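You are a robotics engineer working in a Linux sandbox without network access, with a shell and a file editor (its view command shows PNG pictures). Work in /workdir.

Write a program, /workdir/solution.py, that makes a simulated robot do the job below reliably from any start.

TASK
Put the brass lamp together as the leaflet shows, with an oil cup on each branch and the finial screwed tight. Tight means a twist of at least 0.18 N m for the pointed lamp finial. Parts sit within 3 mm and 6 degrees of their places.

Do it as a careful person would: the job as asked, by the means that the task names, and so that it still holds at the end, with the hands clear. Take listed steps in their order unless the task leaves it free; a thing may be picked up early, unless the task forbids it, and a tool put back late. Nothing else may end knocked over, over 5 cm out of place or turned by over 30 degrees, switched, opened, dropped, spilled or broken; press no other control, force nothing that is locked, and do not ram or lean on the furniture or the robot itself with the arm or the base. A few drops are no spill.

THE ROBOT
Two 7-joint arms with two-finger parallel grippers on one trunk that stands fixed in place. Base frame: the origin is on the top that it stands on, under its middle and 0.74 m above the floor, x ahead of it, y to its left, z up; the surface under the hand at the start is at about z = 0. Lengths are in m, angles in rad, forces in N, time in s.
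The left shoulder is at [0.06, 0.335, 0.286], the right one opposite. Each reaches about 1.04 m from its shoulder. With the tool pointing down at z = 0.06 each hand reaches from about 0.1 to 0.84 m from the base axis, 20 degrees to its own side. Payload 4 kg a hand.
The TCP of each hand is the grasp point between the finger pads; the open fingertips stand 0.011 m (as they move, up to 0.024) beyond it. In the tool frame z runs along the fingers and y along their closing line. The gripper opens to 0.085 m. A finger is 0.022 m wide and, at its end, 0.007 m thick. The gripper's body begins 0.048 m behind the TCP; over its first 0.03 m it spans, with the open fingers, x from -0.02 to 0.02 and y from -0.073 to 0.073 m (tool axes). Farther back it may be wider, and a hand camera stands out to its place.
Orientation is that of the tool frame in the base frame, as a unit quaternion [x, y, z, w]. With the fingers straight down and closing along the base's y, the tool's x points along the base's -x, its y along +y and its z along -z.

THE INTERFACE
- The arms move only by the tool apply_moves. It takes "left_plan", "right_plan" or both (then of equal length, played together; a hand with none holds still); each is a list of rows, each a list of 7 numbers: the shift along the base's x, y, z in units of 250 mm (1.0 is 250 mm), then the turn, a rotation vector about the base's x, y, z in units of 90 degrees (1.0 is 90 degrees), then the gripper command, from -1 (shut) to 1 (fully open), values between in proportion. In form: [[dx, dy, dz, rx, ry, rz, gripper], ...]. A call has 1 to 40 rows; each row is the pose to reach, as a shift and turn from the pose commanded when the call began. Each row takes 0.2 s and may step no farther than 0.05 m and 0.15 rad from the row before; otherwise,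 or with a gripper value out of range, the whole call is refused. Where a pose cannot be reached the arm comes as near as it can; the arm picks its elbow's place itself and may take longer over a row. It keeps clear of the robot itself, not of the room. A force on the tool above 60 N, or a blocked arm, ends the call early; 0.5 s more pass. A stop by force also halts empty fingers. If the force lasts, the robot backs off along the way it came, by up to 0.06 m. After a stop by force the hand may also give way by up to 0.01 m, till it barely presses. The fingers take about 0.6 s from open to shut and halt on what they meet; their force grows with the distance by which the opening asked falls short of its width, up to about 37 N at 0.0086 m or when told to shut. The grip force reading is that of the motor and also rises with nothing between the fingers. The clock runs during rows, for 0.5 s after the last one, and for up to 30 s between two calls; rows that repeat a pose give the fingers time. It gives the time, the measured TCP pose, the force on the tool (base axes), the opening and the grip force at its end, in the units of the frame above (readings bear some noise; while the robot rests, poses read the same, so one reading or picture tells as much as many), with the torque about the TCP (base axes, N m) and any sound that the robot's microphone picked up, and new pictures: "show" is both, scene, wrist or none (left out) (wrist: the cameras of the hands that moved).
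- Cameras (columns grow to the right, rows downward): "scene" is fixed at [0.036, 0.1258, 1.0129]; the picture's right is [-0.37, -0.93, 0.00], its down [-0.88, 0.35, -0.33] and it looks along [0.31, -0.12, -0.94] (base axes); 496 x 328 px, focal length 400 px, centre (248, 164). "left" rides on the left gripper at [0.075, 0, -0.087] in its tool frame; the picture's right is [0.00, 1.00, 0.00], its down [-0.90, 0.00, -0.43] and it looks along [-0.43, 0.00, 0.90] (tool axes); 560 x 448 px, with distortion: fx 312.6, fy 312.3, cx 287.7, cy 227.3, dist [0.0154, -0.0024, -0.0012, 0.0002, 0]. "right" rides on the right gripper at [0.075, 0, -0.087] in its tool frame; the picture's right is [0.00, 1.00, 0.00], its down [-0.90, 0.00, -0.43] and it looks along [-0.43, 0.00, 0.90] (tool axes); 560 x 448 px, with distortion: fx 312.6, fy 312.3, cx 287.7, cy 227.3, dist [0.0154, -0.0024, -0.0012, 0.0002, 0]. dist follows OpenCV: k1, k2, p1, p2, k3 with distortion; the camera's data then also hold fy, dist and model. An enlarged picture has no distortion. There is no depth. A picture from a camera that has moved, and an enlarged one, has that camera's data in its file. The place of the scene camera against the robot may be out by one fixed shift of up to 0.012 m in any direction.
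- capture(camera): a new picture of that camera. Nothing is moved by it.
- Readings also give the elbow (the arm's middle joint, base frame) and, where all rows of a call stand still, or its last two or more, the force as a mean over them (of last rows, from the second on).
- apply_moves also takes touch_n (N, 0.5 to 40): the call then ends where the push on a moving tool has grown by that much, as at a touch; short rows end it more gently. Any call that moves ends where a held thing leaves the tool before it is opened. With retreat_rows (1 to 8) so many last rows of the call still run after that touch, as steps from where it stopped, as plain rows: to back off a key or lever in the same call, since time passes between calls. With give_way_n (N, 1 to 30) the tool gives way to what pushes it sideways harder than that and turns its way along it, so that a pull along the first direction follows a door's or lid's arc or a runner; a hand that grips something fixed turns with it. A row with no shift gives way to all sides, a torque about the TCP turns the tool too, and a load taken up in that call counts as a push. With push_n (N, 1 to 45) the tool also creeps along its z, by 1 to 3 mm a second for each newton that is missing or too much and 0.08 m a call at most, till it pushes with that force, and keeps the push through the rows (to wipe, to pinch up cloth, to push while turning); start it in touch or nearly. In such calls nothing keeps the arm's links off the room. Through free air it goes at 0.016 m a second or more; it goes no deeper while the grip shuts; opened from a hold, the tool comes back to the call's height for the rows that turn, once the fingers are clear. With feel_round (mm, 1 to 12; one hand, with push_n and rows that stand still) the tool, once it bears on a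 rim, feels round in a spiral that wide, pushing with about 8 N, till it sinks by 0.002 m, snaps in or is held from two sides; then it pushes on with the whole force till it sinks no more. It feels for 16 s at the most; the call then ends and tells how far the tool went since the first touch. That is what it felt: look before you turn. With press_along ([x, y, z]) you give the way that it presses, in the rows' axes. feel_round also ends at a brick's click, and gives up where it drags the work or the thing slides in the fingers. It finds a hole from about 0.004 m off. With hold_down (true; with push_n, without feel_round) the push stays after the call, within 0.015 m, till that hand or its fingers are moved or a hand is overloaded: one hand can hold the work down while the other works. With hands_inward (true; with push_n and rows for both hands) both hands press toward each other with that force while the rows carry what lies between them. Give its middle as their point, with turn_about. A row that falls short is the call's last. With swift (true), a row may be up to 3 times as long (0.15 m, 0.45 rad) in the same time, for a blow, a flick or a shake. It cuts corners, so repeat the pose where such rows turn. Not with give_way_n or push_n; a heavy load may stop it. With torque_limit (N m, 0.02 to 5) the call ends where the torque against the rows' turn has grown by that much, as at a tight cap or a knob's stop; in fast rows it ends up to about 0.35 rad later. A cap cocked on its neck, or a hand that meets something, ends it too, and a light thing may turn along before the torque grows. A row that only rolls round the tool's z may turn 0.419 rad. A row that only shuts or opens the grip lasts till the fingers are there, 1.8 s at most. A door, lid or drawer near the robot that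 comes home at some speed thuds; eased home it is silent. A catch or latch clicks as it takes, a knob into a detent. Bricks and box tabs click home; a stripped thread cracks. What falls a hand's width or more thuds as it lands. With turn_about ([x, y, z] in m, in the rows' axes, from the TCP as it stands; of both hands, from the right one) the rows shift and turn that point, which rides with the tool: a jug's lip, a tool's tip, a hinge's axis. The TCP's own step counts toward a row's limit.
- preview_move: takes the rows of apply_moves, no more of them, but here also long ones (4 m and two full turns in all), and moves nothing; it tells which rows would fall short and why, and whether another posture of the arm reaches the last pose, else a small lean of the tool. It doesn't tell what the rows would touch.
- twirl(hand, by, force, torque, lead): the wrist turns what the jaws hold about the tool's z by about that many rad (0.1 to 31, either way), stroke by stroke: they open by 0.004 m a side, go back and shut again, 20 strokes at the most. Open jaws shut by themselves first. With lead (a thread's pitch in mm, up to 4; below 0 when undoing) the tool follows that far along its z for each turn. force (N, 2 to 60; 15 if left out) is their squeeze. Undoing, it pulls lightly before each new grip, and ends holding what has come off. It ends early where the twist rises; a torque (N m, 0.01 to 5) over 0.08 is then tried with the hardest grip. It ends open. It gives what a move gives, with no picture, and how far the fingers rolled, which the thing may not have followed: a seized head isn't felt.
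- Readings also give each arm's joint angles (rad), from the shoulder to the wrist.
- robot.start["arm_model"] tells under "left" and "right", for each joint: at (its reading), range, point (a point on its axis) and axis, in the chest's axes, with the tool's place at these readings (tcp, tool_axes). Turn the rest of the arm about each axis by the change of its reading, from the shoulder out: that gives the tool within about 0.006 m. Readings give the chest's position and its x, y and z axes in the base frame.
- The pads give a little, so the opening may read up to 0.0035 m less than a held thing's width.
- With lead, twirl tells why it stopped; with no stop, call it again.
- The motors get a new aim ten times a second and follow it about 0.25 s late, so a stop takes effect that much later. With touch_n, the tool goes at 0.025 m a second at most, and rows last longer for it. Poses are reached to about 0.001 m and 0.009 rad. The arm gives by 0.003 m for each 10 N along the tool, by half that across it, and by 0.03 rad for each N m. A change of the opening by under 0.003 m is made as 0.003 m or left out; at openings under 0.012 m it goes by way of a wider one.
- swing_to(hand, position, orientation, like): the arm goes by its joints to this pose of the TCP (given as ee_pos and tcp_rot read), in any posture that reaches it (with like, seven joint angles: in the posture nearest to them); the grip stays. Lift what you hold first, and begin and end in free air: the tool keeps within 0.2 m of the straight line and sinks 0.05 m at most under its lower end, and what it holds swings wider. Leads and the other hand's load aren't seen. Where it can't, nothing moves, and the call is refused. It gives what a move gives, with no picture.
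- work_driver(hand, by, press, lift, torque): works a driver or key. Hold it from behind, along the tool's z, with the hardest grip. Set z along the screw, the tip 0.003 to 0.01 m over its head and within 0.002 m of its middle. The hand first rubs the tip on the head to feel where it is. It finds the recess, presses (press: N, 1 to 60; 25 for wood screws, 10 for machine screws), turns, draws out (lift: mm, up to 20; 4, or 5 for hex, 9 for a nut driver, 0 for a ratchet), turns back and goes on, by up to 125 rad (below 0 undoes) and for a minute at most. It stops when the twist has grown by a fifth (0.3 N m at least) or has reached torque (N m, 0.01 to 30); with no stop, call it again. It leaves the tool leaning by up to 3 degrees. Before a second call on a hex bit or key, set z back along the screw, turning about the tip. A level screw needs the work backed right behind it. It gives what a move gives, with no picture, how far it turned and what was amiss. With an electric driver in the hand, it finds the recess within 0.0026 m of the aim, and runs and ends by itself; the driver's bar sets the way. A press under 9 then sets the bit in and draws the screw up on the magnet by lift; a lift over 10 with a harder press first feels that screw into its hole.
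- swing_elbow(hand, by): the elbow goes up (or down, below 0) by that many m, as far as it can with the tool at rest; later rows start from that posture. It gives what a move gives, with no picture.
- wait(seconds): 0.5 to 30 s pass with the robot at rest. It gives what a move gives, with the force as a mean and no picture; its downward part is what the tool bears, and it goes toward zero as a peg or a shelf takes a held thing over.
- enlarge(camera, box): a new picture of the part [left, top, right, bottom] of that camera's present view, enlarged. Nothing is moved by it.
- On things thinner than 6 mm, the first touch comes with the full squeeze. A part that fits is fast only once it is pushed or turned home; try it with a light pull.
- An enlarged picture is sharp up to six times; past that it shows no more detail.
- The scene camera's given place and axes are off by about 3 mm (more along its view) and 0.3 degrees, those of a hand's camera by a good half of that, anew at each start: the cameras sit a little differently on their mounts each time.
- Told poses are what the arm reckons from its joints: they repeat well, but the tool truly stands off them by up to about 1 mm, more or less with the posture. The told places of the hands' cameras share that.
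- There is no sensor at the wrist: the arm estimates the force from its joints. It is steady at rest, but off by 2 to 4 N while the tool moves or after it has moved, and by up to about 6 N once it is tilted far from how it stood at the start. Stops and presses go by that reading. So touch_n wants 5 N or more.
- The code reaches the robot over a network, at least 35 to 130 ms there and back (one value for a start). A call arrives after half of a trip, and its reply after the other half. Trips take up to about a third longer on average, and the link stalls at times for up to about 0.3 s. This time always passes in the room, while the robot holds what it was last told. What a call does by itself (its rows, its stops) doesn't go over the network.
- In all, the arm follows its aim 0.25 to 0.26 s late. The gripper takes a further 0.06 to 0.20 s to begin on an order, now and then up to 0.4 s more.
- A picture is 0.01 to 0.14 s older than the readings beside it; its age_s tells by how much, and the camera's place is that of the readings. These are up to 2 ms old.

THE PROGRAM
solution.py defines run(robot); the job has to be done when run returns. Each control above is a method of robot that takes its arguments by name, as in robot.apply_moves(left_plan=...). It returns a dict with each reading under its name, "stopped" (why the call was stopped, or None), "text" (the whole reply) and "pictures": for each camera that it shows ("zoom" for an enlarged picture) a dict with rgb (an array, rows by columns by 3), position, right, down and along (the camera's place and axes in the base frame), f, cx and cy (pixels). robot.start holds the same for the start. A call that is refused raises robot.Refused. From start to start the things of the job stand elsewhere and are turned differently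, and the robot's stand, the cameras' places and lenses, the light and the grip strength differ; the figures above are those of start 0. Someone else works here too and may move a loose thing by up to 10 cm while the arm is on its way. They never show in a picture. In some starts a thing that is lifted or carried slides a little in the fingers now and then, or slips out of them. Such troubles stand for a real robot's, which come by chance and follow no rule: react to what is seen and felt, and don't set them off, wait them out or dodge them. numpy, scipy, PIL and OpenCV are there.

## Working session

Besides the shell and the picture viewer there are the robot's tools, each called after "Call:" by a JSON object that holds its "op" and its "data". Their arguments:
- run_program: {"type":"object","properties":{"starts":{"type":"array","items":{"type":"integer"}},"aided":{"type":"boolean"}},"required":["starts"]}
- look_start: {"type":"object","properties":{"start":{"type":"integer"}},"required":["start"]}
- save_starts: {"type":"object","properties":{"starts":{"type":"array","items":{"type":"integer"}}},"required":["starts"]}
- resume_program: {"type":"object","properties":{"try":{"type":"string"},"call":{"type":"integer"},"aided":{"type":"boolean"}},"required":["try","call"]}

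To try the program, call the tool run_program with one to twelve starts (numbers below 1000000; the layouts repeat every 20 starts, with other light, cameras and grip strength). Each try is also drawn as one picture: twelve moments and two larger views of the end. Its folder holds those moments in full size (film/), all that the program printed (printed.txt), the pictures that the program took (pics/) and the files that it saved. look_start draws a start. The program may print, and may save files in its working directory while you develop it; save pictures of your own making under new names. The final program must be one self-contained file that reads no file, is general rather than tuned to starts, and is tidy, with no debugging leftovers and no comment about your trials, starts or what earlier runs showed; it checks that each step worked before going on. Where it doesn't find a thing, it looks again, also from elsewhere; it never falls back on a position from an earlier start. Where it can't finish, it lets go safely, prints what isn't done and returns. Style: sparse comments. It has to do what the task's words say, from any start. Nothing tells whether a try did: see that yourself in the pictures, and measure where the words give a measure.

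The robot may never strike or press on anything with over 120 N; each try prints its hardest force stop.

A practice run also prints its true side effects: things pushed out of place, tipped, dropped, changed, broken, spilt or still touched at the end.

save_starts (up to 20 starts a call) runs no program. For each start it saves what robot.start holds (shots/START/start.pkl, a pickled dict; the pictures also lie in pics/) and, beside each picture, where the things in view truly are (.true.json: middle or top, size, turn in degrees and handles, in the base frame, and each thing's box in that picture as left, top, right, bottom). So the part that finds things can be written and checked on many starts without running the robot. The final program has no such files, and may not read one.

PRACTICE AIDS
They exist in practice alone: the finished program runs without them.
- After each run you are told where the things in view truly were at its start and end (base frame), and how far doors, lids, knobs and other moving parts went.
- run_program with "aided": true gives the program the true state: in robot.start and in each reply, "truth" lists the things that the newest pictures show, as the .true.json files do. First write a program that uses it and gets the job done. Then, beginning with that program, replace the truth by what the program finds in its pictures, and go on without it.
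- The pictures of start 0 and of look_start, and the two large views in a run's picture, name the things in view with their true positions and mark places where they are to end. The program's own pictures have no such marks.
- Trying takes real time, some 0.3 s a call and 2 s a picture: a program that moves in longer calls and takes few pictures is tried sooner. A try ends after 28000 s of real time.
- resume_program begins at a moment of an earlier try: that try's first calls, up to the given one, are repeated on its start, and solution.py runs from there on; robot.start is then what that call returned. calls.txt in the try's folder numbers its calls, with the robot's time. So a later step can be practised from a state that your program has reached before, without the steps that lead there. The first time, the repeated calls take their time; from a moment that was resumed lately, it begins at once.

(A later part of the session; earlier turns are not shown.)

```bash
cd /workdir; cat src/e_scene.py src/f_plan.py
```

```text
# ---------------------------------------------------------------- finding things

CELL = 0.004
GROUND = np.stack(np.meshgrid(np.arange(-0.04, 0.62, CELL), np.arange(-0.8, 0.8, CELL), [0], indexing="ij"), -1)[:, :, 0]


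def ground_map(views, images, height):
    """Mean over the views of each cell at that height, and how many views see the cell."""
    values, seen = zip(*(view.values(image, GROUND.reshape(-1, 3) + height * Z) for view, image in zip(views, images)))
    count = np.sum(seen, 0).reshape(GROUND.shape[:2])
    return np.sum(np.multiply(values, seen), 0).reshape(count.shape) / np.maximum(count, 1), count


def blueness(view):
    return np.log((view.rgb[..., 2] + 8.0) / (view.rgb[..., 0] + 8.0))


def showing(views, point, count):
    """The views that show the point best."""
    around = point + 0.025 * np.r_[np.eye(3), -np.eye(3)]
    rated = [(view.values(view.rgb, around)[1].mean() ** 3 * view.f / np.linalg.norm(point - view.camera[:3, 3]) ** 2,
              view) for view in views]
    rated.sort(key=lambda pair: -pair[0])
    return [view for rate, view in rated[:count] if rate > 0.1 * rated[0][0]]


def find_trays(views):
    blue = ground_map(views, [np.clip(blueness(view) * 3 + 0.3, -1, 1) for view in views], 0.01)[0].astype(np.float32)
    ticks = np.arange(-55, 56) * CELL
    trays = []
    for name in ("parts tray", "branch tray"):
        best, half = (-np.inf, None), SHAPES[name].points.max(0)
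        for yaw in np.arange(0, 360, 4) * DEG:
            x, y, _ = carry(spin(Z, -yaw), np.stack(np.meshgrid(ticks, ticks, 0, indexing="ij"), -1)[:, :, 0]).transpose(2, 0, 1)
            beyond = np.maximum(np.abs(x) - half[0], np.abs(y) - half[1])
            rack = (np.abs(x - 0.031) < 0.015) & (np.abs(y) < 0.122) & (name == "branch tray")
            pattern = np.where(rack | (beyond > 0), -1, 1) * (beyond < 0.02)
            match = cv2.filter2D(blue, -1, pattern.astype(np.float32), borderType=cv2.BORDER_CONSTANT)
            if match.max() > best[0]:
                best = match.max(), shift(*GROUND.reshape(-1, 3)[match.argmax()]) @ spin(Z, yaw)
        pose, score = fit(showing(views, best[1][:3, 3], 5), SHAPES[name], best[1], spread([5, 5, 0.1], 0.05, 3),
                          [("colour", reach) for reach in (12, 8, 5, 4)])
        if score > 0.25:
            trays.append(Thing(name, pose))
            blue[cKDTree(trays[-1].cloud()).query(GROUND, distance_upper_bound=0.015)[0] < 1] = -1
    return trays


def find_leaflet(views, foot):
    """Points on the leaflet, which leans back from the pale edge that runs behind the foot."""
    pale = ground_map(views, [blueness(view) > -0.33 for view in views], 0.003)[0] > 0.7
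    blue = ground_map(views, [blueness(view) > 0.2 for view in views], 0.003)[0] > 0.3
    pale &= ~ndimage.binary_dilation(blue, iterations=3) & (GROUND[..., 0] > foot[0] + 0.07)
    pale = ndimage.binary_opening(pale, np.ones((2, 15)))
    edge = GROUND[pale.argmax(0), np.arange(pale.shape[1])]
    edge = edge[pale.any(0) & (edge[:, 0] > foot[0] + 0.085)]
    if len(edge) < 50:
        edge = np.array([[foot[0] + 0.13, y, 0] for y in foot[1] + np.arange(-0.3, 0.3, CELL)])
    return (edge[::2, None] + np.outer(np.arange(0, 0.27, 0.008), [np.tan(35 * DEG), 0, 1])).reshape(-1, 3)


def guesses(views, name, centre, fallen):
    """Poses from which to fit a part near centre, each with its spread."""
    shape, found = SHAPES[name], []
    if name != "branch" and not fallen:
        found = [(shift(*centre[:2], TRAY_FLOOR / 2) @ spin(Z, yaw * DEG), spread([6, 6, 2], 0.7, 10))
                 for yaw in (range(0, 72, 12) if name == "hub" else [0])]
    if name in ("cup", "bowl") and fallen:
        found = [(shift(*centre[:2], TRAY_FLOOR / 2 + 2 * shape.middle[2]) @ spin(X, np.pi), spread([6, 6, 2], 2, 10))]
    if (name in ("branch", "finial")) != fallen:
        turns = {"branch": BRANCH_TURNS, "finial": LYING_TURNS}.get(name, FALLEN_TURNS)
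        found += [(pose, spread(6, 10, 10)) for pose in search(views, shape, turns, centre, 6 if name == "branch" else 3)]
    return found


def recognise(views, names, centre, around, fallen=False):
    """The part that best explains the brass near centre, and its score."""
    trials = []
    for name in names:
        for guess, sigma in guesses(views, name, centre, fallen):
            pose, score = fit(views, SHAPES[name], guess, sigma, WIDE[:3], around)
            trials.append((score * likeness(views, SHAPES[name], pose, around), name, guess, sigma, pose))
    trials.sort(key=lambda trial: -trial[0])
    best = None, 0.0
    for rough, name, guess, sigma, pose in trials[:8]:
        if rough > 0.5 * trials[0][0]:
            pose, score = fit(views, SHAPES[name], guess, sigma, WIDE[2:], around, pose)
            score *= likeness(views, SHAPES[name], pose, around) * (-0.004 < carry(pose, SHAPES[name].points)[:, 2].min() < 0.04)
            if score > best[1]:
                best = Thing(name, pose), score
    return best


def brass_cells(views):
    """For each cell of the ground: whether all views agree on brass above it, and at what height."""
    heights = np.arange(0.006, 0.06, 0.006)
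    layers = [ground_map(views, [view.brass() for view in views], height) for height in heights]
    agreed = np.array([np.maximum(mean - 0.6, 0) * (count >= 2) for mean, count in layers])
    return agreed.any(0), np.tensordot(heights, agreed, 1) / np.maximum(agreed.sum(0), 1e-9)


def find_lamp(views, parts):
    """The lamp as built so far, wherever its foot now stands."""
    thickness = ndimage.distance_transform_edt(ndimage.binary_closing(brass_cells(views)[0], iterations=2)) * CELL
    before, centres = parts[0].pose, []
    while thickness.max() > 0.04:
        centres.append(GROUND.reshape(-1, 3)[thickness.argmax()])
        thickness[np.linalg.norm(GROUND - centres[-1], axis=2) < 0.06] = 0
    shape, best = joined(parts, before), (0.25, None)
    for centre in centres + [before[:3, 3]] * (len(parts) > 1):
        near = showing(views, centre + 0.03 * Z, 4)
        foot = fit(near, SHAPES["foot"], shift(*centre[:2]), spread([8, 8, 0.3], 0.2, 1), COARSE, drift=0.001)[0]
        yaws = spin(Z, heading(before) + np.arange(0, 360 if len(parts) > 3 else 1, 8) * DEG)
        poses = shift(*foot[:3, 3]) @ yaws
        guess = poses[np.argmax([likeness(near, shape, pose) + 0.03 * (k == 0) for k, pose in enumerate(poses)])]
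        pose, score = fit(near, shape, guess, spread([3, 3, 0.3], 0.2, 4), COARSE[1:])
        log("find lamp", centre, score, likeness(near, shape, pose), difference(before, pose) * [1e3, 1e3, 1e3, 57, 57, 57])
        best = max(best, (score * likeness(near, shape, pose), pose), key=lambda pair: pair[0])
    if best[1] is None:
        raise Setback("the lamp's foot is not to be seen")
    return [Thing(part.name, best[1] @ inverse(before) @ part.pose) for part in parts]


def stood(thing):
    """Turns the model of a part that is alike at both ends so that its z does not point down."""
    if thing.name in ("thick stem", "slim stem", "hub") and thing.pose[2, 2] < 0:
        thing.pose = thing.pose @ shift(z=2 * thing.shape.middle[2]) @ spin(X, np.pi)
    return thing


def find_clumps(views, known, wall):
    """Points on each patch of brass that the known things do not account for, the largest first."""
    cells, height = brass_cells(views)
    taken = np.vstack([wall] + [thing.cloud() for thing in known if "tray" not in thing.name])
    cells[cells] = cKDTree(taken[:, :2]).query(GROUND[cells][:, :2])[0] > 0.01
    labels, count = ndimage.label(ndimage.binary_dilation(cells))
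    clumps = [(GROUND + height[..., None] * Z)[cells & (labels == k + 1)] for k in range(count)]
    return sorted((clump for clump in clumps if 8 <= len(clump) < 700), key=len, reverse=True)


def name_clump(views, clump, names, known):
    """The parts in a clump, with their scores."""
    found = []
    while len(clump) >= 8:
        around = [thing for thing in known + [thing for thing, _ in found]
                  if np.linalg.norm(thing.middle() - clump.mean(0)) < thing.shape.radius + 0.1]
        along = (clump - clump.mean(0)) @ np.linalg.svd(clump - clump.mean(0), full_matrices=False)[2][:2].T
        pieces = [clump, *(clump[side * along[:, k] >= 0] for k in (0, 1) for side in (1, -1))]
        best = None, 0.0
        for piece, fallen in [(clump, False), (clump, True), *((piece, False) for piece in pieces[1:] if len(clump) > 90)]:
            best = max(best, recognise(views, names, piece.mean(0), around, fallen), key=lambda pair: pair[1])
            if best[1] > SURE:
                break
        log("clump", len(clump), clump.mean(0), best[0] and best[0].name, best[1])
        if best[1] < DOUBTFUL:
            break
        found.append(best)
        left = cKDTree(best[0].cloud()[:, :2]).query(clump[:, :2])[0] > 0.01
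        if left.all() or left.sum() < 20:
            break
        clump = clump[left]
    return found


SURE, DOUBTFUL = 0.5, 0.22
COARSE = (("brass", 9), ("brass", 5), ("colour", 4), ("colour", 2.5))

# ---------------------------------------------------------------- grasps and ways

Grasp = collections.namedtuple("Grasp", "tool width cost fits")
Plan = collections.namedtuple("Plan", "cost hand path joints opening choice")


def pinches(name, point, closing, width, depths, cost, fits=(), asides=(0,)):
    """Grasps across `point` from all round the closing line. Those whose lean is within `fits` can fit the part."""
    grasps, own = [], SHAPES[name].cloud
    for sign in (1, -1) if name == "branch" else (1,):
        y = sign * unit(np.array(closing, float))
        z = unit(-Z + y * y[2]) if abs(y[2]) < 0.5 else Y
        base = shift(*np.array(point) * MM)
        base[:3, :3] = np.c_[np.cross(y, z), y, z]
        for angle, depth, aside in itertools.product(range(-180, 180, 10), depths, asides):
            tool = base @ spin(Y, angle * DEG) @ shift(aside * MM, 0, depth * MM - fingertip(width * MM))
            if gripper_room(tool, (width + 3) * MM, own) > 0:
                grasps.append(Grasp(tool, width * MM, cost + 0.1 * (depths[0] - depth),
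                                    bool(fits) and fits[0] <= angle * sign <= fits[1]))
    return grasps


@functools.lru_cache(maxsize=None)
def grasps_for(name):
    table = {
        "thick stem": [((0, 0, 54), Y, 32, [10], 0, (-50, 50)), ((0, 0, 28), Y, 39.6, [10], 0.5, (-60, 60))],
        "hub": [((0, 0, 15.5), Y, 58, [7, 5], 0, (-50, 50)), ((0, 0, 10), Y, 58, [7], 0.5)],
        "branch": [((6, 0, 7), Y, 9.4, [4.5, 3], 0, (-30, 30)), ((0, 0, -9.5), X, 10, [5, 2], 0.3, (), (-5.5, 5.5)),
                   *(((66, y, 17.3), X, 6, [4.8], 1 + 0.1 * abs(y), (), (-6.2, 6.2)) for y in (-3, 0, 3)),
                   ((61.5, 0, 3.5), (0.26, 0, 1), 35.5, [8, 5], 2)],
        "cup": [((0, 0, 26), Y, 41, [10], 0, (-50, 50)), ((0, 0, 1), Y, 22.4, [6], 0.5), ((0, 0, 22), Y, 40.8, [4.3], 0.8)],
        "slim stem": [((0, 0, 48), Y, 24, [10], 0, (-50, 50)), ((0, 0, 25), Y, 24.4, [8], 0.2, (-60, 60))],
        "bowl": [((0, 0, 19), Y, 59.2, [8], 0, (-50, 50)), ((0, 0, 16), Y, 18, [6], 0.6, (-10, 10)),
                 ((0, 0, 14), Y, 58.5, [4.3], 0.8)],
        "finial": [((0, 0, 25), Y, 28.5, [9, 6], 0, (0, 0)), ((0, 0, 5), Y, 21, [7], 0.3)],
    }
    return [grasp for entry in table[name] for grasp in pinches(name, *entry)]


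def symmetries(name, step=15):
    return np.eye(4)[None] if name == "branch" else spin(Z, np.arange(0, 360, step) * DEG)


def openings(width):
    return [min(width + spare, WIDEST) for spare in (0.014, 0.007)]


def tilt_cost(tools):
    return 0.4 * (np.pi - lean(tools)) ** 2


def squeeze(room, least=1 * MM, ample=6 * MM):
    """Cost of having so little room."""
    return np.where(room < least, np.inf, 2 * np.maximum((ample - room) / (ample - least), 0) ** 2)


def level(vectors):
    return unit(vectors * [1, 1, 0])


def pick_paths(tools, straight):
    """Two poses to look from, then the way in: along the fingers if `straight`, else from above."""
    x, y, z = np.moveaxis(tools[..., :3, :3], -1, 0)
    back = -z if straight else unit(Z - y * y[..., 2:])
    side = level(y + 1e-3 * x)
    side = side * np.where(side[..., 1:2] * tools[..., 1:2, 3] > 0, -1, 1)
    high = np.maximum(-0.09 * z, [-1, -1, 0.08])
    offsets = [high + 0.03 * Z + 0.05 * side, high, *(far * back for far in (0.045, 0.025, 0.012, 0.005, 0))]
    return np.stack([moved(tools, offset) for offset in offsets], -3)


def place_paths(tools, rise):
    """Two poses to look from at that height, then straight down."""
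    back, side = -0.05 * level(tools[..., :3, 0]), 0.04 * level(tools[..., :3, 1])
    offsets = [rise * Z + back + side, rise * Z + back - side, *(rise * share * Z for share in (1, 0.7, 0.4, 0.15, 0))]
    return np.stack([moved(tools, offset) for offset in offsets], -3)


def takers(name, tool, width, step):
    """(cost, index, grasp) for the fitting grasps that leave room for another gripper, which holds the part at `tool`."""
    giver = np.vstack([carry(tool, gripper_cloud(round(gap, 3), 0.007)) for gap in (width, width + 0.01)])
    giver = giver[np.linalg.norm(giver, axis=1) < 0.2]
    found = []
    for (index, grasp), turned in itertools.product(enumerate(grasps_for(name)), symmetries(name, step)):
        taker = turned @ grasp.tool
        if grasp.fits and taker[:3, 2] @ tool[:3, 2] < 0.7:
            ways = [taker, taker @ shift(z=-0.02), moved(taker, 0.02 * tool[:3, 2])]
            cost = grasp.cost + squeeze(gripper_room(ways, openings(grasp.width)[0], giver), 3 * MM, 12 * MM)
            if np.isfinite(cost):
                found.append((float(cost), index, grasp._replace(tool=taker)))
    return found


@functools.lru_cache(maxsize=None)
def takers_after(name, index):
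    return takers(name, *grasps_for(name)[index][:2], 45)


class Space:
    """What one arm has to keep clear of: a cloud, the ground and balls of the robot itself."""

    def __init__(self, hand, cloud, ground=0.0, balls=POSTS):
        self.hand, self.cloud, self.ground, self.balls = hand, cloud, ground, balls
        self.tree, self.robot = cKDTree(cloud), cKDTree(balls)

    def beside(self, q, gripper):
        """This space with the other arm in it, at joint angles q and with these points on its gripper."""
        return Space(self.hand, np.r_[self.cloud, gripper], self.ground, np.r_[self.balls, arm_balls(OTHER[self.hand], q)])

    def arm_room(self, q):
        balls = arm_balls(self.hand, q)[..., 3:, :]
        room = np.minimum(self.tree.query(balls, distance_upper_bound=0.1)[0], balls[..., 2] - self.ground)
        return np.minimum(room, self.robot.query(balls, distance_upper_bound=0.2)[0] - LIMB).min(-1) - LIMB

    def hand_room(self, tools, points):
        points = carry(tools, points)
        room = np.minimum(self.tree.query(points, distance_upper_bound=0.05)[0], points[..., 2] - self.ground)
        return np.minimum(room, self.robot.query(points, distance_upper_bound=0.1)[0] - LIMB).min(-1)

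    def choose(self, paths, costs, widths, near=None, limit=np.inf, own=None):
        """The cheapest of the tool paths [option, step] that the arm can follow, or None.

        `widths` lists the openings that each option allows; `own(option)` gives points on the part itself.
        """
        best = None
        if not len(paths):
            return None
        q, table = path_postures(self.hand, paths[:, sorted({*range(min(3, paths.shape[1])), paths.shape[1] - 1})])
        table = table + np.reshape(costs, (-1, 1))
        if near is not None:
            table = table + 0.1 * np.abs(q[:, 0] - near).max(-1)
        for i in np.argsort(table.min(1)):
            if not table[i].min() < limit:
                break
            cloud = self.cloud[self.tree.query_ball_point(paths[i, -1, :3, 3], 0.25)]
            for more, opening in enumerate(widths[i]):
                extra = 0.3 * more + squeeze(gripper_room(paths[i, ::-1], opening, cloud))
                if (table[i].min() + extra >= limit or gripper_height(paths[i], opening).min() < self.ground
                        or own and gripper_room(paths[i, 3:], opening, own(i)) < 0):
                    continue
                posts = carry(paths[i], gripper_cloud(round(opening, 3), 0.02))
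                extra = extra + squeeze(self.robot.query(posts, distance_upper_bound=0.1)[0].min() - LIMB, 0.004, 0.02)
                usable = np.nonzero(table[i] + extra < limit)[0]
                if len(usable):
                    total = table[i, usable] + extra + squeeze(self.arm_room(q[i][:, usable]).min(0), 0.015, 0.05)
                    if total.min() < limit:
                        limit = total.min()
                        best = Plan(limit, self.hand, paths[i], q[i, :, usable[total.argmin()]], opening, i)
                if extra < 0.3:
                    break
        return best

    def route(self, start, goal, points):
        """Joint angles by which the arm gets to the goal with `points` (tool frame) clear all the way."""
        def room(q):
            return np.minimum(self.arm_room(q), self.hand_room(skeleton(self.hand, q)[2], points))

        ends = np.minimum(room(np.array([start, goal])) - 0.004, 0.035)

        def needed(q):
            return np.minimum(0.035, (ends + 0.08 * np.abs(q[:, None] - [start, goal]).max(2)).min(1))

        def clear(a, b):
            q = np.linspace(a, b, int(np.abs(b - a).max() / 0.05) + 2)
            return all((room(q[k::4]) >= needed(q[k::4])).all() for k in range(min(4, len(q))))

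        if clear(start, goal):
            return [goal]
        for width in (0.25, 0.5, 0.9):
            vias = np.clip(start + DICE.uniform(0.1, 0.9, (80, 1)) * (goal - start) + DICE.normal(0, width, (80, 7)),
                           0.1 - LIMIT, LIMIT - 0.1)
            vias = vias[(vias[:, 3] > 0.3) & (room(vias) > 0.04)]
            vias = vias[np.argsort(np.abs(vias - start).max(1) + np.abs(vias - goal).max(1))]
            first, last = [], []
            for via in vias:
                leaves, arrives = clear(start, via), clear(via, goal)
                if leaves and arrives:
                    return [via, goal]
                first, last = first + [via] * leaves, last + [via] * arrives
            for a, b in itertools.product(first[:5], last[:5]):
                if clear(a, b):
                    return [a, b, goal]
        raise Setback(f"the {self.hand} arm finds no free way")
```

```bash
cd /workdir; cat src/g_bench.py; cat dev/run.py dev/dbg.py build.sh
```

```text
# ---------------------------------------------------------------- the bench: what is where, and getting about

ORDER = ["thick stem", "hub", *["branch"] * 5, *["cup"] * 5, "slim stem", "bowl", "finial"]
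SEAT = {"thick stem": 36, "hub": 92, "slim stem": 112, "bowl": 162, "finial": 182}   # mm above the foot's sole
SIDE = {"left": 1, "right": -1}
SPOTS = {"left": [(0.42, 0.27), (0.42, 0.08), (0.26, 0.08), (0.28, 0.27), (0.26, 0.46), (0.42, 0.46)],
         "right": [(0.42, -0.31), (0.42, -0.1), (0.26, -0.1), (0.28, -0.31), (0.26, -0.52), (0.42, -0.52)]}
HEADROOM = 0.27   # nothing on the table stands higher


class Bench:
    def __init__(self, link):
        self.robot = Robot(link)
        self.trays, self.lamp, self.loose, self.wall = [], [], [], None
        self.held = {}        # hand: (thing, its pose in the tool frame)
        self.parked = set()
        self.stale = True     # whether things may lie elsewhere than known
        self.surveys = 0

    def missing(self):
        return list((collections.Counter(ORDER) - collections.Counter(thing.name for thing in self.lamp)).elements())

    def fitted(self, name):
        return [thing for thing in self.lamp if thing.name == name]

    def seats(self, name):
        """Where parts of that kind go: (what carries it, its pose on that)."""
        if name == "branch":
            return [(hub, spin(Z, k * 72 * DEG) @ shift(SLOT, 0, 20 * MM)) for hub in self.fitted("hub") for k in range(5)]
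        if name == "cup":
            return [(branch, shift(*DISC)) for branch in self.fitted("branch")]
        return [(self.lamp[0], shift(z=SEAT[name] * MM))]

    def free_seats(self, name):
        return [(carrier, offset) for carrier, offset in self.seats(name)
                if all(apart(thing.pose, carrier.pose @ offset)[0] > 0.015
                       for thing in self.lamp + self.loose if thing.name == name)]

    def seat_of(self, thing):
        return min((carrier.pose @ offset for carrier, offset in self.seats(thing.name)), key=lambda seat: apart(seat, thing.pose)[0])

    def near(self, thing):
        return [other for other in self.trays + self.lamp + self.loose if other is not thing
                and np.linalg.norm(other.middle() - thing.middle()) < other.shape.radius + thing.shape.radius + 0.05]

    def floor(self, point):
        inside = [(np.abs(carry(inverse(tray.pose), point)) < tray.shape.points.max(0))[:2].all() for tray in self.trays]
        return TRAY_FLOOR * any(inside)

    def load(self, hand):
        """What the hand holds, at its present pose."""
        thing, inside = self.held[hand]
        thing.pose = self.robot.tool(hand) @ inside
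        return thing

    def bulk(self, hand, spacing=0.025, without=None):
        """Points on the gripper and on what it holds, in the tool frame."""
        points = gripper_cloud(round(self.robot.gap(hand), 3), spacing)
        if hand in self.held and self.load(hand) is not without:
            points = np.r_[points, carry(self.held[hand][1], self.load(hand).shape.landmarks(40))]
        return points

    def space(self, hand, without=None, alone=False):
        if self.wall is None:
            space = Space(hand, np.zeros((1, 3)), HEADROOM)
        else:
            clouds = [self.wall] + [tray.cloud()[tray.cloud()[:, 2] > 0.005] for tray in self.trays]
            space = Space(hand, np.vstack(clouds + [thing.cloud() for thing in self.lamp + self.loose if thing is not without]))
        other = OTHER[hand]
        return space if alone else space.beside(self.robot.joints(other),
                                                carry(self.robot.tool(other), self.bulk(other, 0.007, without)))

    def travel(self, plan):
        """Brings the hand to the start of a planned path, in the posture planned."""
        robot, hand = self.robot, plan.hand
        self.parked.discard(hand)
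        for q in self.space(hand).route(robot.joints(hand), plan.joints[0], self.bulk(hand)):
            robot.swing(hand, q)
        robot.go(hand, plan.path[0], rest=1)

    def reach(self, hand, tools, costs=0):
        """Brings the hand to one of these poses in free air."""
        space = self.space(hand)
        costs = costs + squeeze(space.hand_room(tools, self.bulk(hand)), 0.01, 0.04)
        plan = space.choose(tools[:, None], costs, [[self.robot.gap(hand)]] * len(tools), self.robot.joints(hand))
        if plan is None:
            raise Setback(f"the {hand} hand cannot get there")
        self.travel(plan)

    def park(self, hand):
        if hand not in self.parked:
            self.reach(hand, moved(pointing(np.arange(0, 360, 20) * DEG, 0), [0.4, 0.62 * SIDE[hand], 0.38]))
            self.parked.add(hand)

    def overlook(self, hand, x, y):
        """Brings the camera high over this spot, looking down and back toward the robot."""
        yaws, tilts = np.array(list(itertools.product([180, 160, 200, 135, 225], [-5, -15, 5]))).T
        tools = pointing(yaws * DEG, tilts * DEG)
        self.park(OTHER[hand])
        self.reach(hand, moved(tools, [x, y, 0.44] - carry(tools, LENS[None, :3, 3])[:, 0]),
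                   np.abs(yaws - 180) / 40 + np.abs(tilts + 5) / 15)

    def look(self, hand, points, margin=0.008, at=None):
        """An enlarged picture of the points. What the hands hold counts as in the way, unless it is looked `at`."""
        view = self.robot.look(hand, points, margin)
        view.hiding += [tuple(self.load(h)) for h in self.held if self.load(h) is not at]
        return view

    def calibrate(self):
        for hand in HANDS:
            self.robot.go(hand, moved(self.robot.tool(hand), (0.36 - self.robot.tool(hand)[2, 3]) * Z), opening=WIDEST)
        for hand in HANDS:
            for attempt in itertools.count():
                try:
                    self.robot.calibrate(hand)
                    break
                except Setback:
                    if attempt == 3:
                        raise
                    self.overlook(hand, *SPOTS[hand][attempt + 1])

    def survey(self):
        """Finds the trays, the leaflet, the lamp and the parts that are loose; each time from other places."""
        robot, stops = self.robot, []
        offset = 0.04 * np.array([np.sin(2.4 * self.surveys), np.sin(1.3 * self.surveys)])
        self.surveys += 1
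        for hand in HANDS:
            robot.grip(hand, WIDEST)
            for spot in SPOTS[hand] + offset:
                with contextlib.suppress(Setback):
                    self.overlook(hand, *spot)
                    stops.append((hand, spot, robot.enlarge(hand)))
        views = [view for _, _, view in stops]
        self.lamp = find_lamp(views, self.lamp or [Thing("foot", np.eye(4))])
        self.trays = find_trays(views)
        self.wall = find_leaflet(views, self.lamp[0].pose[:3, 3]) if self.wall is None else self.wall
        clumps = find_clumps(views, self.lamp, self.wall)
        zooms = [[] for _ in clumps]
        for hand, spot, view in stops[::-1]:
            wanted = [k for k, clump in enumerate(clumps) if view in showing(views, clump.mean(0), 3)]
            with contextlib.suppress(Setback):
                if wanted:
                    self.overlook(hand, *spot)
                for k in wanted:
                    zooms[k].append(robot.look(hand, np.r_[clumps[k] * [1, 1, 0], clumps[k] + 0.02 * Z], 0.02))
        dump("survey", views, clumps, zooms)
        lacking, found = collections.Counter(self.missing()), []
        for clump, near in zip(clumps, zooms):
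            found += name_clump(near, clump, list(lacking), self.trays + self.lamp + [thing for thing, _ in found])
        found.sort(key=lambda pair: -pair[1])
        self.loose = [stood(thing) for name in lacking for thing in [t for t, _ in found if t.name == name][:lacking[name]]]
        self.stale = False

    def follow_lamp(self, views, around=()):
        """Brings the lamp's pose up to date from these views."""
        foot = self.lamp[0].pose
        pose, score = fit(views, joined(self.lamp, foot), upright(foot), spread([3, 3, 1], 0.15, 3),
                          [("colour", reach) for reach in (6, 4, 2.5, 1.5, 1)], around)
        log("lamp", score, difference(foot, pose) * [1e3, 1e3, 1e3, 57, 57, 57])
        dump("lamp", views, [(joined(self.lamp, foot), pose)])
        if score < 0.4:
            self.stale = True
            raise Setback("the lamp is not where it was")
        for thing in self.lamp:
            thing.pose = pose @ inverse(foot) @ thing.pose

"""dev harness: logging, dumps, checkpoints"""
import sys,time,os,pickle,traceback,json
sys.path.insert(0,'/workdir/dev')
import dbg,core
from dbg import *
class Link:
    def __init__(s,l,n=0): s._l=l; s.n=n; s.start=l.start; s.Refused=l.Refused; s.clock=0; s.last=l.start; s.tr=open('trace.txt','w',buffering=1)
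    def __getattr__(s,k):
        def f(**a):
            s.n+=1; t=s.clock; h=a.get('hand') or ('left' if 'left_plan' in a else 'right')
            try: r=getattr(s._l,k)(**a)
            except s.Refused as e:
                s.n-=1; core.log('REFUSED',k,h,str(e)[:100],np.array(s.last[h+'_joint angles']),np.array(a.get('like',[0])),np.array(s.last[core.OTHER[h]+'_joint angles'])); raise
            s.clock=r.get('clock',s.clock)
            if 'clock' in r:
                s.last=r
                print(s.n,k,h,f'{s.clock-t:.1f}s',fmt(np.array(r[h+'_ee_pos'])),fmt(np.array(r[h+'_joint angles'])),'F',fmt(np.array(r[h+'_ft_force'])),'gap',r[h+'_finger_gap'],'dq '+fmt(np.abs(np.array(a['like'])-r[h+'_joint angles']).max()) if 'like' in a else {x:y for x,y in a.items() if 'plan' not in x},file=s.tr)
                if 'ound' in r['text']: core.log('SOUND',[x for x in r['text'].splitlines() if 'ound' in x])
            if r.get('stopped'): core.log('STOP',k,r['stopped'])
            return r
        return f
def fmt(x):
    if isinstance(x,(float,np.floating)): return f'{x:.4g}'
    if isinstance(x,np.ndarray): return np.array2string(x,precision=3 if abs(x).max()<1 else 2,suppress_small=True,max_line_width=300)
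    if isinstance(x,tuple): return '('+' '.join(map(fmt,x))+')'
    return str(x)
def setup(link,n=0,pics=True):
    L=Link(link,n); f=open('log.txt','w',buffering=1); t0=time.time()
    core.log=lambda *a: print(f'[{L.n} {L.clock:.0f}s {time.time()-t0:.0f}r]',*map(fmt,a),file=f)
    core.trace=lambda *a: print('     ',*map(fmt,a),file=L.tr)
    os.makedirs('d',exist_ok=True)
    def dump(name,views,*rest):
        if name=='survey':
            al=views+[v for z in rest[1] for v in z]; cs=[v.cache for v in al]
            for v in al: v.cache={}
            pickle.dump((views,*rest),open(f'survey{L.n}.pkl','wb'))
            for v,c in zip(al,cs): v.cache=c
        elif pics:
            try: cv2.imwrite(f'd/{L.n:04d}_{name}.jpg',np.hstack([cv2.resize(draw(v,[tuple(t) for t in rest[0]],f'{L.n} {name}'),(560,448)) for v in views]))
            except Exception as e: core.log('dump failed',e)
    core.dump=dump
    return L
def save(job,tag):
    l=job.robot.link; job.robot.link=None
    pickle.dump((l.n,job),open(f'state_{tag}.pkl','wb')); job.robot.link=l; core.log('STATE',tag,l.n)
def restore(link,path):
    n,job=pickle.load(open(path,'rb')); job.robot.link=setup(link,n)
    for t in job.trays+job.lamp+job.loose+[t for t,_ in job.held.values()]: t.shape=SHAPES[t.name]
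    if not hasattr(job.robot,'aim'): job.robot.aim={h:job.robot.tool(h) for h in HANDS}; job.stale=False; job.surveys=1; job.parked=set()
    return job
def loop(job,until=lambda: False,most=6):
    k=len(job.lamp)
    while job.missing() and not until():
        try:
            job.advance(); save(job,job.robot.link.n)
            if len(job.lamp)>k: job.setbacks=0; k=len(job.lamp)
        except Setback as e:
            core.log('SETBACK',e,' < '.join(f'{x.name}:{x.lineno}' for x in traceback.extract_tb(e.__traceback__)[::-1])); job.setbacks+=1
            if job.setbacks>=most: raise
def guard(f):
    try: f()
    except Exception: e=sys.exc_info()[1]; core.log('EXC',repr(e),' < '.join(f'{x.name}:{x.lineno}' for x in traceback.extract_tb(e.__traceback__)[::-1])); print(repr(e)[:200])
import sys; sys.path.insert(0,'/workdir/dev')
import pickle, numpy as np, cv2
from core import *
np.set_printoptions(precision=3,suppress=True,linewidth=160)
def draw(v,things,label='',rot=False):
    im=v.rgb[:,:,::-1].copy()
    for t in things:
        shape,pose=t[:2]
        l,n,c=v.outline(shape,pose,t[2] if len(t)>2 else (),500)
        for p,k in zip(v.project(carry(pose,l))[0],c):
            im[int(round(p[1])),int(round(p[0]))]=(0,0,255) if k else (255,0,255)
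            cv2.circle(im,(int(p[0]*16),int(p[1]*16)),10,(0,0,255) if k else (255,0,255),-1,cv2.LINE_AA,4)
    if rot: im=cv2.rotate(im,cv2.ROTATE_180)
    cv2.putText(im,label,(4,16),0,0.5,(0,255,0),1)
    return im
def grid(ims,cols,out='/workdir/tmp/a.png',sc=1):
    h=max(i.shape[0] for i in ims); w=max(i.shape[1] for i in ims); rows=(len(ims)+cols-1)//cols
    M=np.zeros((rows*h,cols*w,3),np.uint8)
    for k,i in enumerate(ims): M[k//cols*h:k//cols*h+i.shape[0],k%cols*w:k%cols*w+i.shape[1]]=i if i.ndim==3 else i[...,None]
    if sc!=1: M=cv2.resize(M,None,fx=sc,fy=sc,interpolation=cv2.INTER_AREA)
    cv2.imwrite(out,M)
def LV(n,hand='left'): return View(pickle.load(open(n+'.pkl','rb'))[0],hand,np.eye(4),[])
def show(T): return f"{(T[:3,3]*1000).round(2)} ypr {Rotation.from_matrix(T[:3,:3]).as_euler('ZYX',degrees=True).round(1)}"
def load8(s):
    p,corr=pickle.load(open('/workdir/tmp/fing.pkl','rb'))
    d=pickle.load(open(f'/workdir/runs/008_start{s}/data.pkl','rb'))
    for n,v in d:
        v.camera=v.tool@LENS@corr[s,v.hand]; v.hiding=[(gripper_shape(v.gap),v.tool)]
    return [v for n,v in d if n=='full'],[v for n,v in d if n=='zoom']
def truth(s):
    import json
    return json.load(open(f'/workdir/shots/{s%20}/pics/000_scene.true.json'))['things']
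NM={'small oil cup':'cup','five-slot lamp hub':'hub','wide oil bowl':'bowl','thick lamp stem':'thick stem','slim lamp stem':'slim stem','lamp foot':'foot','lamp branch':'branch','pointed lamp finial':'finial'}
def compare(things,tr):
    out=[]
    for t in tr:
        if t['name'] not in NM: continue
        c=[(np.linalg.norm(x.middle()-t['centre']),x) for x in things if x.name==NM[t['name']]]
        d,x=min(c,key=lambda p:p[0]) if c else (9,None)
        if d>0.003 or abs(lean(x.pose)/DEG-t['tilt'])>6: out.append(f"{NM[t['name']]} {t['centre']} tilt {t['tilt']}: off {d*1e3:.0f} {lean(x.pose)/DEG if x else 0:.0f}")
    return out
#!/bin/sh
cd /workdir; cat src/*.py > dev/core.py
```

```bash
cd /workdir; cat src/h_job.py
```

```text
# ---------------------------------------------------------------- the job

DETOUR = {"stand": 1.5, "relay": 2.5}   # what it costs to change the grip on a part
PLAY = {"foot": spread([1.5, 1.5, 0.7], 0.1, 1), "hub": spread([1.2, 1.2, 0.7], 0.5, 3), "branch": spread([1, 1, 0.7], 0.8, 2.5)}
SLIDES = [np.r_[x, 0, z, 0, angle, 0] * [MM, MM, MM, DEG, DEG, DEG]
          for x, z in [(0, 0), (6, 0), (-6, 0), (0, 6), (0, -5), (0, 12)] for angle in (0, 14, -14, 30, -30)]


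class Job(Bench):
    setbacks = 0

    def whim(self, count):
        """Random costs, so that a plan that has failed is not simply repeated."""
        return DICE.uniform(0, 0.5 * self.setbacks, count)

    @contextlib.contextmanager
    def retreating(self, hand, *poses):
        """After a setback the hand leaves by these poses; it opens first unless it holds a part."""
        try:
            yield
        except Setback:
            if hand not in self.held:
                self.robot.grip(hand, max(self.robot.opening[hand], self.robot.gap(hand) + 0.007))
            self.robot.move(hand, *poses, stride=0.02)
            raise

    # ------------------------------------------------------------ planning

    def plan_placing(self, space, name, tool, width, near=None):
        """How to bring the part to a seat with the tool at that pose on it; the choice is (carrier, pose on it)."""
        options = [(carrier, offset @ turned) for carrier, offset in self.free_seats(name) for turned in symmetries(name)]
        poses = np.array([upright(carrier.pose @ offset) for carrier, offset in options])
        rise = ROD_TOP + 0.03 - poses[0, 2, 3] - SHAPES[name].points[:, 2].min()
        plan = space.choose(place_paths(poses @ tool, rise), tilt_cost(poses @ tool) + self.whim(len(poses)),
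                            [openings(width)] * len(poses), near, 8, lambda i: carry(poses[i], SHAPES[name].cloud))
        return plan and plan._replace(choice=options[plan.choice])

    def placing_costs(self, hand, name):
        space = self.space(hand, alone=True)
        plans = [grasp.fits and self.plan_placing(space, name, grasp.tool, grasp.width) for grasp in grasps_for(name)]
        return np.array([plan.cost if plan else np.inf for plan in plans])

    def plan_picking(self, hand, thing, cost_of, limit):
        """The best way to take the thing, given a cost for each grasp's index; the choice is (grasp, straight)."""
        options, floor = [], self.floor(thing.middle())
        for index, grasp in enumerate(grasps_for(thing.name)):
            turned = symmetries(thing.name) @ grasp.tool
            tools = thing.pose @ turned
            height = np.minimum(*(gripper_height(tools, grasp.width + spare) for spare in (0, 0.014))) - floor
            costs = grasp.cost + 0.3 * squeeze(height, 0.7 * MM, 3 * MM) + tilt_cost(tools) + self.whim(1)
            usable = (tools[:, 2, 2] < -0.45) & (costs < limit)
            if usable.any():
                costs = costs + cost_of(index)
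                options += [(cost, grasp._replace(tool=tool)) for cost, tool in zip(costs[usable], turned[usable]) if cost < limit]
        best, space, own = None, self.space(hand, thing, True), thing.cloud()
        for straight in (False, True) if options else ():
            costs, grasps = zip(*options)
            plan = space.choose(pick_paths(thing.pose @ np.array([grasp.tool for grasp in grasps]), straight),
                                np.add(costs, 0.1 * straight), [openings(grasp.width) for grasp in grasps],
                                self.robot.joints(hand), best.cost if best else limit, lambda i: own)
            best = plan._replace(choice=(grasps[plan.choice], straight)) if plan else best
        return best

    def plan_fetching(self, name):
        """The best way to take such a part so that it can be fitted, if need be after a change of grip."""
        placing = {hand: self.placing_costs(hand, name) for hand in HANDS}
        costs = {
            "direct": lambda hand, k: placing[hand][k],
            "stand": lambda hand, k: 1.5 * tilt_cost(grasps_for(name)[k].tool) if can_stand(name, grasps_for(name)[k].tool) else np.inf,
            "relay": lambda hand, k: min((cost + placing[OTHER[hand]][j] for cost, j, _ in takers_after(name, k)), default=np.inf)}
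        best, limit = None, 20
        for way, hand, thing in itertools.product(costs, HANDS, self.loose):
            if thing.name != name or way == "stand" and lean(thing.pose) < 20 * DEG:
                continue
            toll = DETOUR.get(way, 0) + 6 * covered(thing, self.loose)
            plan = toll < limit and self.plan_picking(hand, thing, functools.partial(costs[way], hand), limit - toll)
            if plan:
                best, limit = (thing, plan), plan.cost + toll
                log("option", way, hand, limit)
        if best is None:
            self.stale = True
            raise Setback(f"no {name} can be taken")
        return best

    def plan_meeting(self, giver):
        """Where the other hand can take the part over: the plans of both; the taker's choice is its grasp."""
        robot, taker, (thing, inside) = self.robot, OTHER[giver], self.held[giver]
        placing = self.placing_costs(taker, thing.name)
        options = sorted(((cost + placing[index], grasp) for cost, index, grasp in
                          takers(thing.name, inverse(inside), robot.gap(giver), 15)), key=lambda pair: pair[0])
        angles = np.array(list(itertools.product(range(0, 360, 30), (20, 45, 70, 90), range(0, 360, 30)))) * DEG
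        attitudes = pointing(angles[:, 0], angles[:, 1]) @ spin(Z, angles[:, 2])
        spots = np.array(list(itertools.product((0.22, 0.33), np.arange(-0.3, 0.31, 0.1), (0.14, 0.21, 0.32))))
        rating = 4 * spots[:, 2] + 10 * np.maximum(0.2 - np.linalg.norm((spots - self.lamp[0].middle())[:, :2], axis=1), 0)
        poses = np.concatenate([moved(attitudes, spot - carry(attitudes, carry(inside, thing.shape.middle)[None])[:, 0])
                                for spot in spots])
        spaces = {hand: self.space(hand, alone=True) for hand in HANDS}
        rating = np.repeat(rating, len(attitudes)) + path_postures(giver, poses[:, None])[1].min(1) + self.whim(len(poses))
        best, limit = None, 12
        for cost, grasp in options[:12:2]:
            tools = poses @ inside @ grasp.tool
            ratings = cost + rating + np.where(tools[:, 2, 2] < 0.1, path_postures(taker, tools[:, None])[1].min(1), np.inf)
            for i in np.argsort(ratings)[:150]:
                if ratings[i] + 0.5 > limit:
                    break
                if spaces[giver].hand_room(poses[i], self.bulk(giver)) < 0.035:
                    continue
                give = spaces[giver].choose(np.array([[poses[i], poses[i] @ shift(z=-0.07)]]), 0, [[robot.gap(giver) + 0.01]])
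                take = give and spaces[taker].beside(give.joints[0], carry(poses[i], self.bulk(giver, 0.007, thing))).choose(
                    pick_paths(tools[i:i + 1], True), 0, [openings(grasp.width)])
                if take and ratings[i] + 0.3 * (give.cost + take.cost) < limit:
                    best, limit = (give, take._replace(choice=grasp)), ratings[i] + 0.3 * (give.cost + take.cost)
        return best

    def plan_resting(self, hand, standing):
        """How to put the held part on a free spot, upright or else as it hangs; the choice is its pose there."""
        (thing, inside), space = self.held[hand], self.space(hand)
        yaws = spin(Z, np.arange(0, 360, 20) * DEG)
        attitudes = yaws if standing else yaws @ pointing(0, 0) @ inside
        points = carry(attitudes, thing.shape.points)
        bases = np.c_[(points.min(1) + points.max(1))[:, :2] / 2, points[..., 2].min(1)]
        spots = GROUND[::8, ::8].reshape(-1, 3)
        spots = spots[(np.abs(spots[:, 0] - 0.3) < 0.14) & (np.abs(spots[:, 1]) < 0.42)]
        room = cKDTree(self.space(hand, alone=True).cloud[:, :2]).query(spots[:, :2])[0] - np.ptp(points[0, :, :2], axis=0).max() / 2
        floors = np.array([self.floor(spot) for spot in spots])
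        costs = squeeze(room, 0.012, 0.06) + 2 * (floors == 0) + np.abs(spots[:, 1] - self.lamp[0].pose[1, 3])
        best = np.argsort(costs)[:25]
        poses = np.concatenate([moved(attitudes, spots[k] + floors[k] * Z - bases) for k in best])
        plan = space.choose(pick_paths(poses @ inverse(inside), False)[:, 1:], np.repeat(costs[best], len(yaws)) + self.whim(len(poses)),
                            [openings(self.robot.gap(hand))] * len(poses), self.robot.joints(hand))
        return plan and plan._replace(choice=poses[plan.choice])

    # ------------------------------------------------------------ taking and holding

    def refit(self, thing, views):
        """Brings a free part's pose up to date from close views."""
        around, before = self.near(thing), thing.pose
        sigma = spread([3, 3, 1.5], 1, 4) if lean(before) < 3 * DEG and thing.name != "branch" else spread(3, 5, 5)
        pose, score = max((fit(views, thing.shape, before, sigma, stages, around) for stages in (NEAR, WIDE[:3] + NEAR[1:])),
                          key=lambda result: result[1])
        like = likeness(views, thing.shape, pose, around)
        log("refit", thing.name, score, like, difference(before, pose) * [1e3, 1e3, 1e3, 57, 57, 57])
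        dump("refit", views, [(thing.shape, pose, around)])
        if score < 0.5 or score * like < 0.2:
            self.stale = True
            raise Setback(f"the {thing.name} is not where it was")
        thing.pose = pose
        if np.linalg.norm(carry(before, thing.shape.middle) - thing.middle()) > 0.009 or apart(before, pose)[1] > 12 * DEG:
            raise Setback(f"the {thing.name} has moved")

    def check_hold(self, hand):
        if hand in self.held and self.robot.gap(hand) < 0.003:
            thing, _ = self.held.pop(hand)
            self.stale = True
            raise Setback(f"the {thing.name} has slipped out of the {hand} hand")

    def feel(self, hand):
        """Finds how the part sits in the hand; returns how far that has changed, as distance and angle."""
        self.check_hold(hand)
        thing, tool, before = self.load(hand), self.robot.tool(hand), self.held[hand][1]
        view = self.look(hand, thing.cloud(), at=thing)
        pose, score = fit([view], thing.shape, thing.pose, spread(1.5, 4, 4), NEAR, drift=0)
        if score < 0.68:
            view = self.look(hand, thing.cloud(), 0.025, at=thing)
            trials = [fit([view], thing.shape, start, spread(4, 8, 8), [("colour", r) for r in (6, 4, 2.5)], drift=0)
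                      for start in [pose] + [nudged(tool, slide) @ before for slide in SLIDES]]
            pose, score = max((fit([view], thing.shape, start, spread(2, 4, 4), NEAR, drift=0)
                               for start in [pose] + [p for p, _ in sorted(trials, key=lambda t: -t[1])[:5]]),
                              key=lambda result: result[1])
        log("feel", thing.name, self.robot.gap(hand), score, difference(thing.pose, pose) * [1e3, 1e3, 1e3, 57, 57, 57])
        dump("feel", [view], [(thing.shape, pose)])
        if score < 0.45:
            self.stale = True
            raise Setback(f"it is unclear what the {hand} hand holds")
        self.held[hand] = thing, inverse(tool) @ pose
        return apart(before, self.held[hand][1])

    def close_in(self, thing, plan, grasp, straight):
        """Looks at the part from the plan's first poses, goes in and shuts the fingers on it."""
        robot, hand = self.robot, plan.hand
        robot.grip(hand, plan.opening)
        self.travel(plan)
        views = [self.look(hand, thing.cloud(), 0.012, thing)]
        robot.go(hand, plan.path[1], rest=1)
        self.refit(thing, views + [self.look(hand, thing.cloud(), 0.012, thing)])
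        path = pick_paths(thing.pose @ grasp.tool, straight)
        with self.retreating(hand, path[2], path[1]):
            robot.hit(hand, path[2])
            for _ in range(2):
                if not robot.move(hand, path[-1], touch_n=7, rest=1):
                    break
            log("in", difference(path[-1], robot.tool(hand)) * [1e3, 1e3, 1e3, 57, 57, 57], robot.force(hand))
            if apart(robot.tool(hand), path[-1])[0] > 0.003:
                self.stale = self.setbacks > 0
                raise Setback(f"the fingers met something on their way to the {thing.name}")
            gap = robot.grip(hand, 0)
            log("grip", gap, grasp.width, robot.reading[hand + "_grip_force"], robot.force(hand))
            if not -0.004 < gap - grasp.width < 0.004 or gap < 0.003:
                robot.grip(hand, plan.opening)
                self.stale = True
                raise Setback(f"the fingers missed the {thing.name}")
        self.held[hand] = thing, inverse(robot.tool(hand)) @ thing.pose

    def fetch(self, name):
        robot = self.robot
        thing, plan = self.plan_fetching(name)
        hand = plan.hand
        log("pick", name, hand, plan.cost, plan.opening, plan.choice[0][1:], plan.choice[1], (np.pi - lean(plan.path[-1])) / DEG, thing.middle(), lean(thing.pose) / DEG, plan.joints[0])
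        self.park(OTHER[hand])
        self.close_in(thing, plan, *plan.choice)
        self.loose.remove(thing)
        threaded = np.linalg.norm((thing.middle() - self.lamp[0].middle())[:2]) < 0.02
        top = moved(robot.aim[hand], (ROD_TOP + 0.02 - thing.pose[2, 3] if threaded else 0.08) * Z)
        with self.retreating(hand, top):
            robot.go(hand, moved(robot.aim[hand], 0.025 * Z), stride=0.008)
            robot.go(hand, top, stride=0.02, rest=1)
        self.feel(hand)

    def relay(self, give, take):
        """Passes the part from one hand to the other."""
        robot, giver, taker = self.robot, give.hand, take.hand
        log("relay", giver, give.cost, take.cost, give.path[0][:3, 3], give.path[0][:3, 2], take.path[-1][:3, 2], give.joints[0], take.joints[0])
        self.park(taker)
        self.travel(give)
        if (self.feel(giver) > (0.003, 5 * DEG)).any():
            raise Setback("the part has slid in the fingers")
        self.close_in(self.load(giver), take, take.choice, True)
        del self.held[giver]
        robot.grip(giver, robot.gap(giver) + 0.01)
        robot.move(giver, robot.aim[giver] @ shift(z=-0.07), stride=0.015)
        self.park(giver)
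        self.feel(taker)

    def set_down(self, hand, standing):
        robot, thing = self.robot, self.load(hand)
        self.park(OTHER[hand])
        plan = standing and self.plan_resting(hand, True)
        standing, plan = bool(plan), plan or self.plan_resting(hand, False)
        if plan is None:
            raise Setback(f"there is no place to put the {thing.name} down")
        log("rest", thing.name, standing, plan.cost, plan.choice[:3, 3])
        self.travel(plan)
        if standing:
            self.feel(hand)
        final = plan.choice @ inverse(self.held[hand][1])
        with self.retreating(hand, plan.path[0]):
            robot.go(hand, moved(final, 0.04 * Z))
            robot.move(hand, moved(final, -0.0005 * Z if standing else -0.01 * Z), touch_n=7, rest=1)
            self.check_hold(hand)
        log("rested", difference(final, robot.tool(hand)) * [1e3, 1e3, 1e3, 57, 57, 57], robot.force(hand))
        self.loose.append(self.load(hand))
        self.stale |= not standing
        self.let_go(hand, plan.opening, plan.path[0])

    def let_go(self, hand, opening, away):
        self.robot.grip(hand, opening)
        self.held.pop(hand, None)
        self.robot.move(hand, moved(self.robot.aim[hand], 0.025 * Z), stride=0.008)
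        self.robot.move(hand, moved(self.robot.aim[hand], (away[2, 3] - self.robot.aim[hand][2, 3]) * Z), rest=1)

    # ------------------------------------------------------------ fitting

    def locate(self, thing, views, sigma, drift=0.003):
        """The pose of a part of the lamp, and the share of its outline that the views bear out."""
        pose, score = fit(views, thing.shape, thing.pose, sigma, NEAR, self.near(thing), drift=drift)
        log("locate", thing.name, score, difference(thing.pose, pose) * [1e3, 1e3, 1e3, 57, 57, 57])
        dump("locate", views, [(thing.shape, pose, self.near(thing))])
        return pose, score

    def lower(self, hand, depth, force):
        """Goes straight down by that much or till it bears; after each touch it goes on from where it was guided to."""
        robot = self.robot
        bottom = robot.aim[hand][2, 3] - depth
        for _ in range(4):
            before = robot.aim[hand]
            stopped = robot.move(hand, moved(before, (bottom - before[2, 3]) * Z), touch_n=force, rest=1)
            self.check_hold(hand)
            log("down", (robot.tool(hand)[2, 3] - bottom) * 1e3, (robot.tool(hand) - before)[:3, 3] * 1e3, robot.force(hand))
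            if not stopped or robot.tool(hand)[2, 3] - bottom < 0.003 or apart(before, robot.tool(hand))[0] < 0.5 * MM:
                break

    def place(self, plan):
        robot, hand, (carrier, offset) = self.robot, plan.hand, plan.choice
        thing, planned = self.held[hand]
        log("place", thing.name, hand, plan.cost, plan.opening, (np.pi - lean(plan.path[-1])) / DEG, plan.joints[0])
        self.travel(plan)
        rise = plan.path[2][2, 3] - plan.path[-1][2, 3]
        entry = {"branch": 0.0196, "cup": 0.0095}.get(thing.name) or ROD_TOP - SEAT[thing.name] * MM
        mouth = carrier.cloud()[np.linalg.norm(carrier.cloud() - (carrier.pose @ offset)[:3, 3] - entry * Z, axis=1) < 0.055]
        whole, close = [], []
        for pose in plan.path[:2]:
            robot.go(hand, pose, rest=1)
            whole.append(self.look(hand, np.vstack([part.cloud() for part in self.lamp])))
            close.append(self.look(hand, mouth))
        self.follow_lamp(whole)
        seat = upright(self.locate(carrier, close, PLAY[carrier.name])[0] @ offset)

        def over(height):
            return moved(seat, height * Z) @ inverse(self.held[hand][1])

        robot.go(hand, over(rise), rest=1)
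        with self.retreating(hand, robot.aim[hand]):
            for attempt in range(4):
                self.feel(hand)
                if (apart(planned, self.held[hand][1]) > (0.004, 6 * DEG)).any():
                    raise Setback(f"the {thing.name} has slid in the fingers")
                robot.go(hand, over(entry + 0.008), rest=1)
                self.feel(hand)
                seat = upright(self.locate(carrier, close + [self.look(hand, mouth)], PLAY[carrier.name],
                                           np.array([0.004, 0.004, 0]))[0] @ offset)
                seat = moved(seat, level(DICE.normal(size=3)) * 0.6 * MM * max(attempt - 1, 0))
                robot.hit(hand, over(entry + 0.004))
                self.lower(hand, entry + 0.004 + (0 if thing.name == "cup" else 1.5 * MM), 8 + 2 * attempt)
                self.feel(hand)
                left = self.load(hand).pose[2, 3] - seat[2, 3]
                log("held at", difference(seat, thing.pose) * [1e3, 1e3, 1e3, 57, 57, 57])
                if thing.name == "finial":
                    return
                if left < (0.002 if thing.name == "branch" else 0.004):
                    break
                robot.move(hand, moved(robot.aim[hand], (entry + 0.008 - left) * Z), stride=0.01, rest=1)
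            else:
                raise Setback(f"the {thing.name} does not go on")
        self.admit(thing)
        self.let_go(hand, plan.opening, plan.path[2])
        self.verify(hand, thing)

    def admit(self, thing):
        """Counts the part to the lamp, on the nearest seat and with its own play there."""
        seat = self.seat_of(thing)
        play = inverse(seat) @ thing.pose
        thing.pose = seat @ shift(*play[:2, 3] * (thing.name == "cup")) @ spin(Z, heading(play))
        thing.pose = thing.pose @ SAG if thing.name == "branch" else thing.pose
        self.lamp += [thing] * (thing not in self.lamp)

    def verify(self, hand, thing):
        """Looks from the hand's present height whether the part sits in its place; if not, it counts as loose."""
        robot, whole, close = self.robot, [], []
        tool = robot.aim[hand]
        for side in (0.035, -0.035):
            robot.go(hand, moved(tool, side * level(tool[:3, 1])), rest=1)
            whole.append(self.look(hand, np.vstack([part.cloud() for part in self.lamp])))
            close.append(self.look(hand, thing.cloud()))
        self.lamp.remove(thing)
        self.follow_lamp(whole, [thing])
        thing.pose, score = self.locate(thing, close, spread(2, 2, 3))
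        off = inverse(self.seat_of(thing)) @ thing.pose
        log("placed", thing.name, score, off[:3, 3] * 1e3, lean(off) / DEG)
        if score < 0.45 or np.linalg.norm(off[:3, 3]) > (0.003 if thing.name == "branch" else 0.005) or lean(off) > 6 * DEG:
            self.loose.append(thing)
            self.stale = score < 0.45
            raise Setback(f"the {thing.name} does not sit in its place")
        self.admit(thing)

    def deliver(self, hand):
        """Fits the held part, or else changes the grip on it."""
        robot, (thing, inside) = self.robot, self.held[hand]
        self.park(OTHER[hand])
        tool = inverse(inside)
        centred = np.pi - lean(tool) < 4 * DEG and np.linalg.norm(tool[:2, 3]) < 0.0025
        plan = (centred or thing.name != "finial") and self.plan_placing(self.space(hand), thing.name, tool, robot.gap(hand), robot.joints(hand))
        if plan:
            self.place(plan)
        elif can_stand(thing.name, tool):
            self.set_down(hand, True)
        else:
            plans = self.plan_meeting(hand)
            self.relay(*plans) if plans else self.set_down(hand, False)

    def advance(self):
        """Takes the next action toward the next step."""
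        name, hand = self.missing()[0], next(iter(self.held), None)
        self.check_hold(hand)
        if hand and (self.stale or self.load(hand).name != name):
            self.set_down(hand, False)
        elif hand:
            self.deliver(hand)
        elif self.stale or not any(thing.name == name for thing in self.loose):
            self.survey()
        else:
            self.fetch(name)


def can_stand(name, tool):
    return name != "branch" and np.pi - lean(tool) < 62 * DEG and abs(tool[2, 1]) < 0.2


def covered(thing, others):
    """Whether another thing lies on this one."""
    own = thing.cloud()
    tree = cKDTree(own[:, :2])
    for cloud in (other.cloud() for other in others if other is not thing):
        far, index = tree.query(cloud[:, :2], distance_upper_bound=1.5 * MM)
        if np.isfinite(far).sum() > 5 and (cloud[np.isfinite(far), 2] - own[index[np.isfinite(far)], 2]).mean() > 0.004:
            return True
    return False
```

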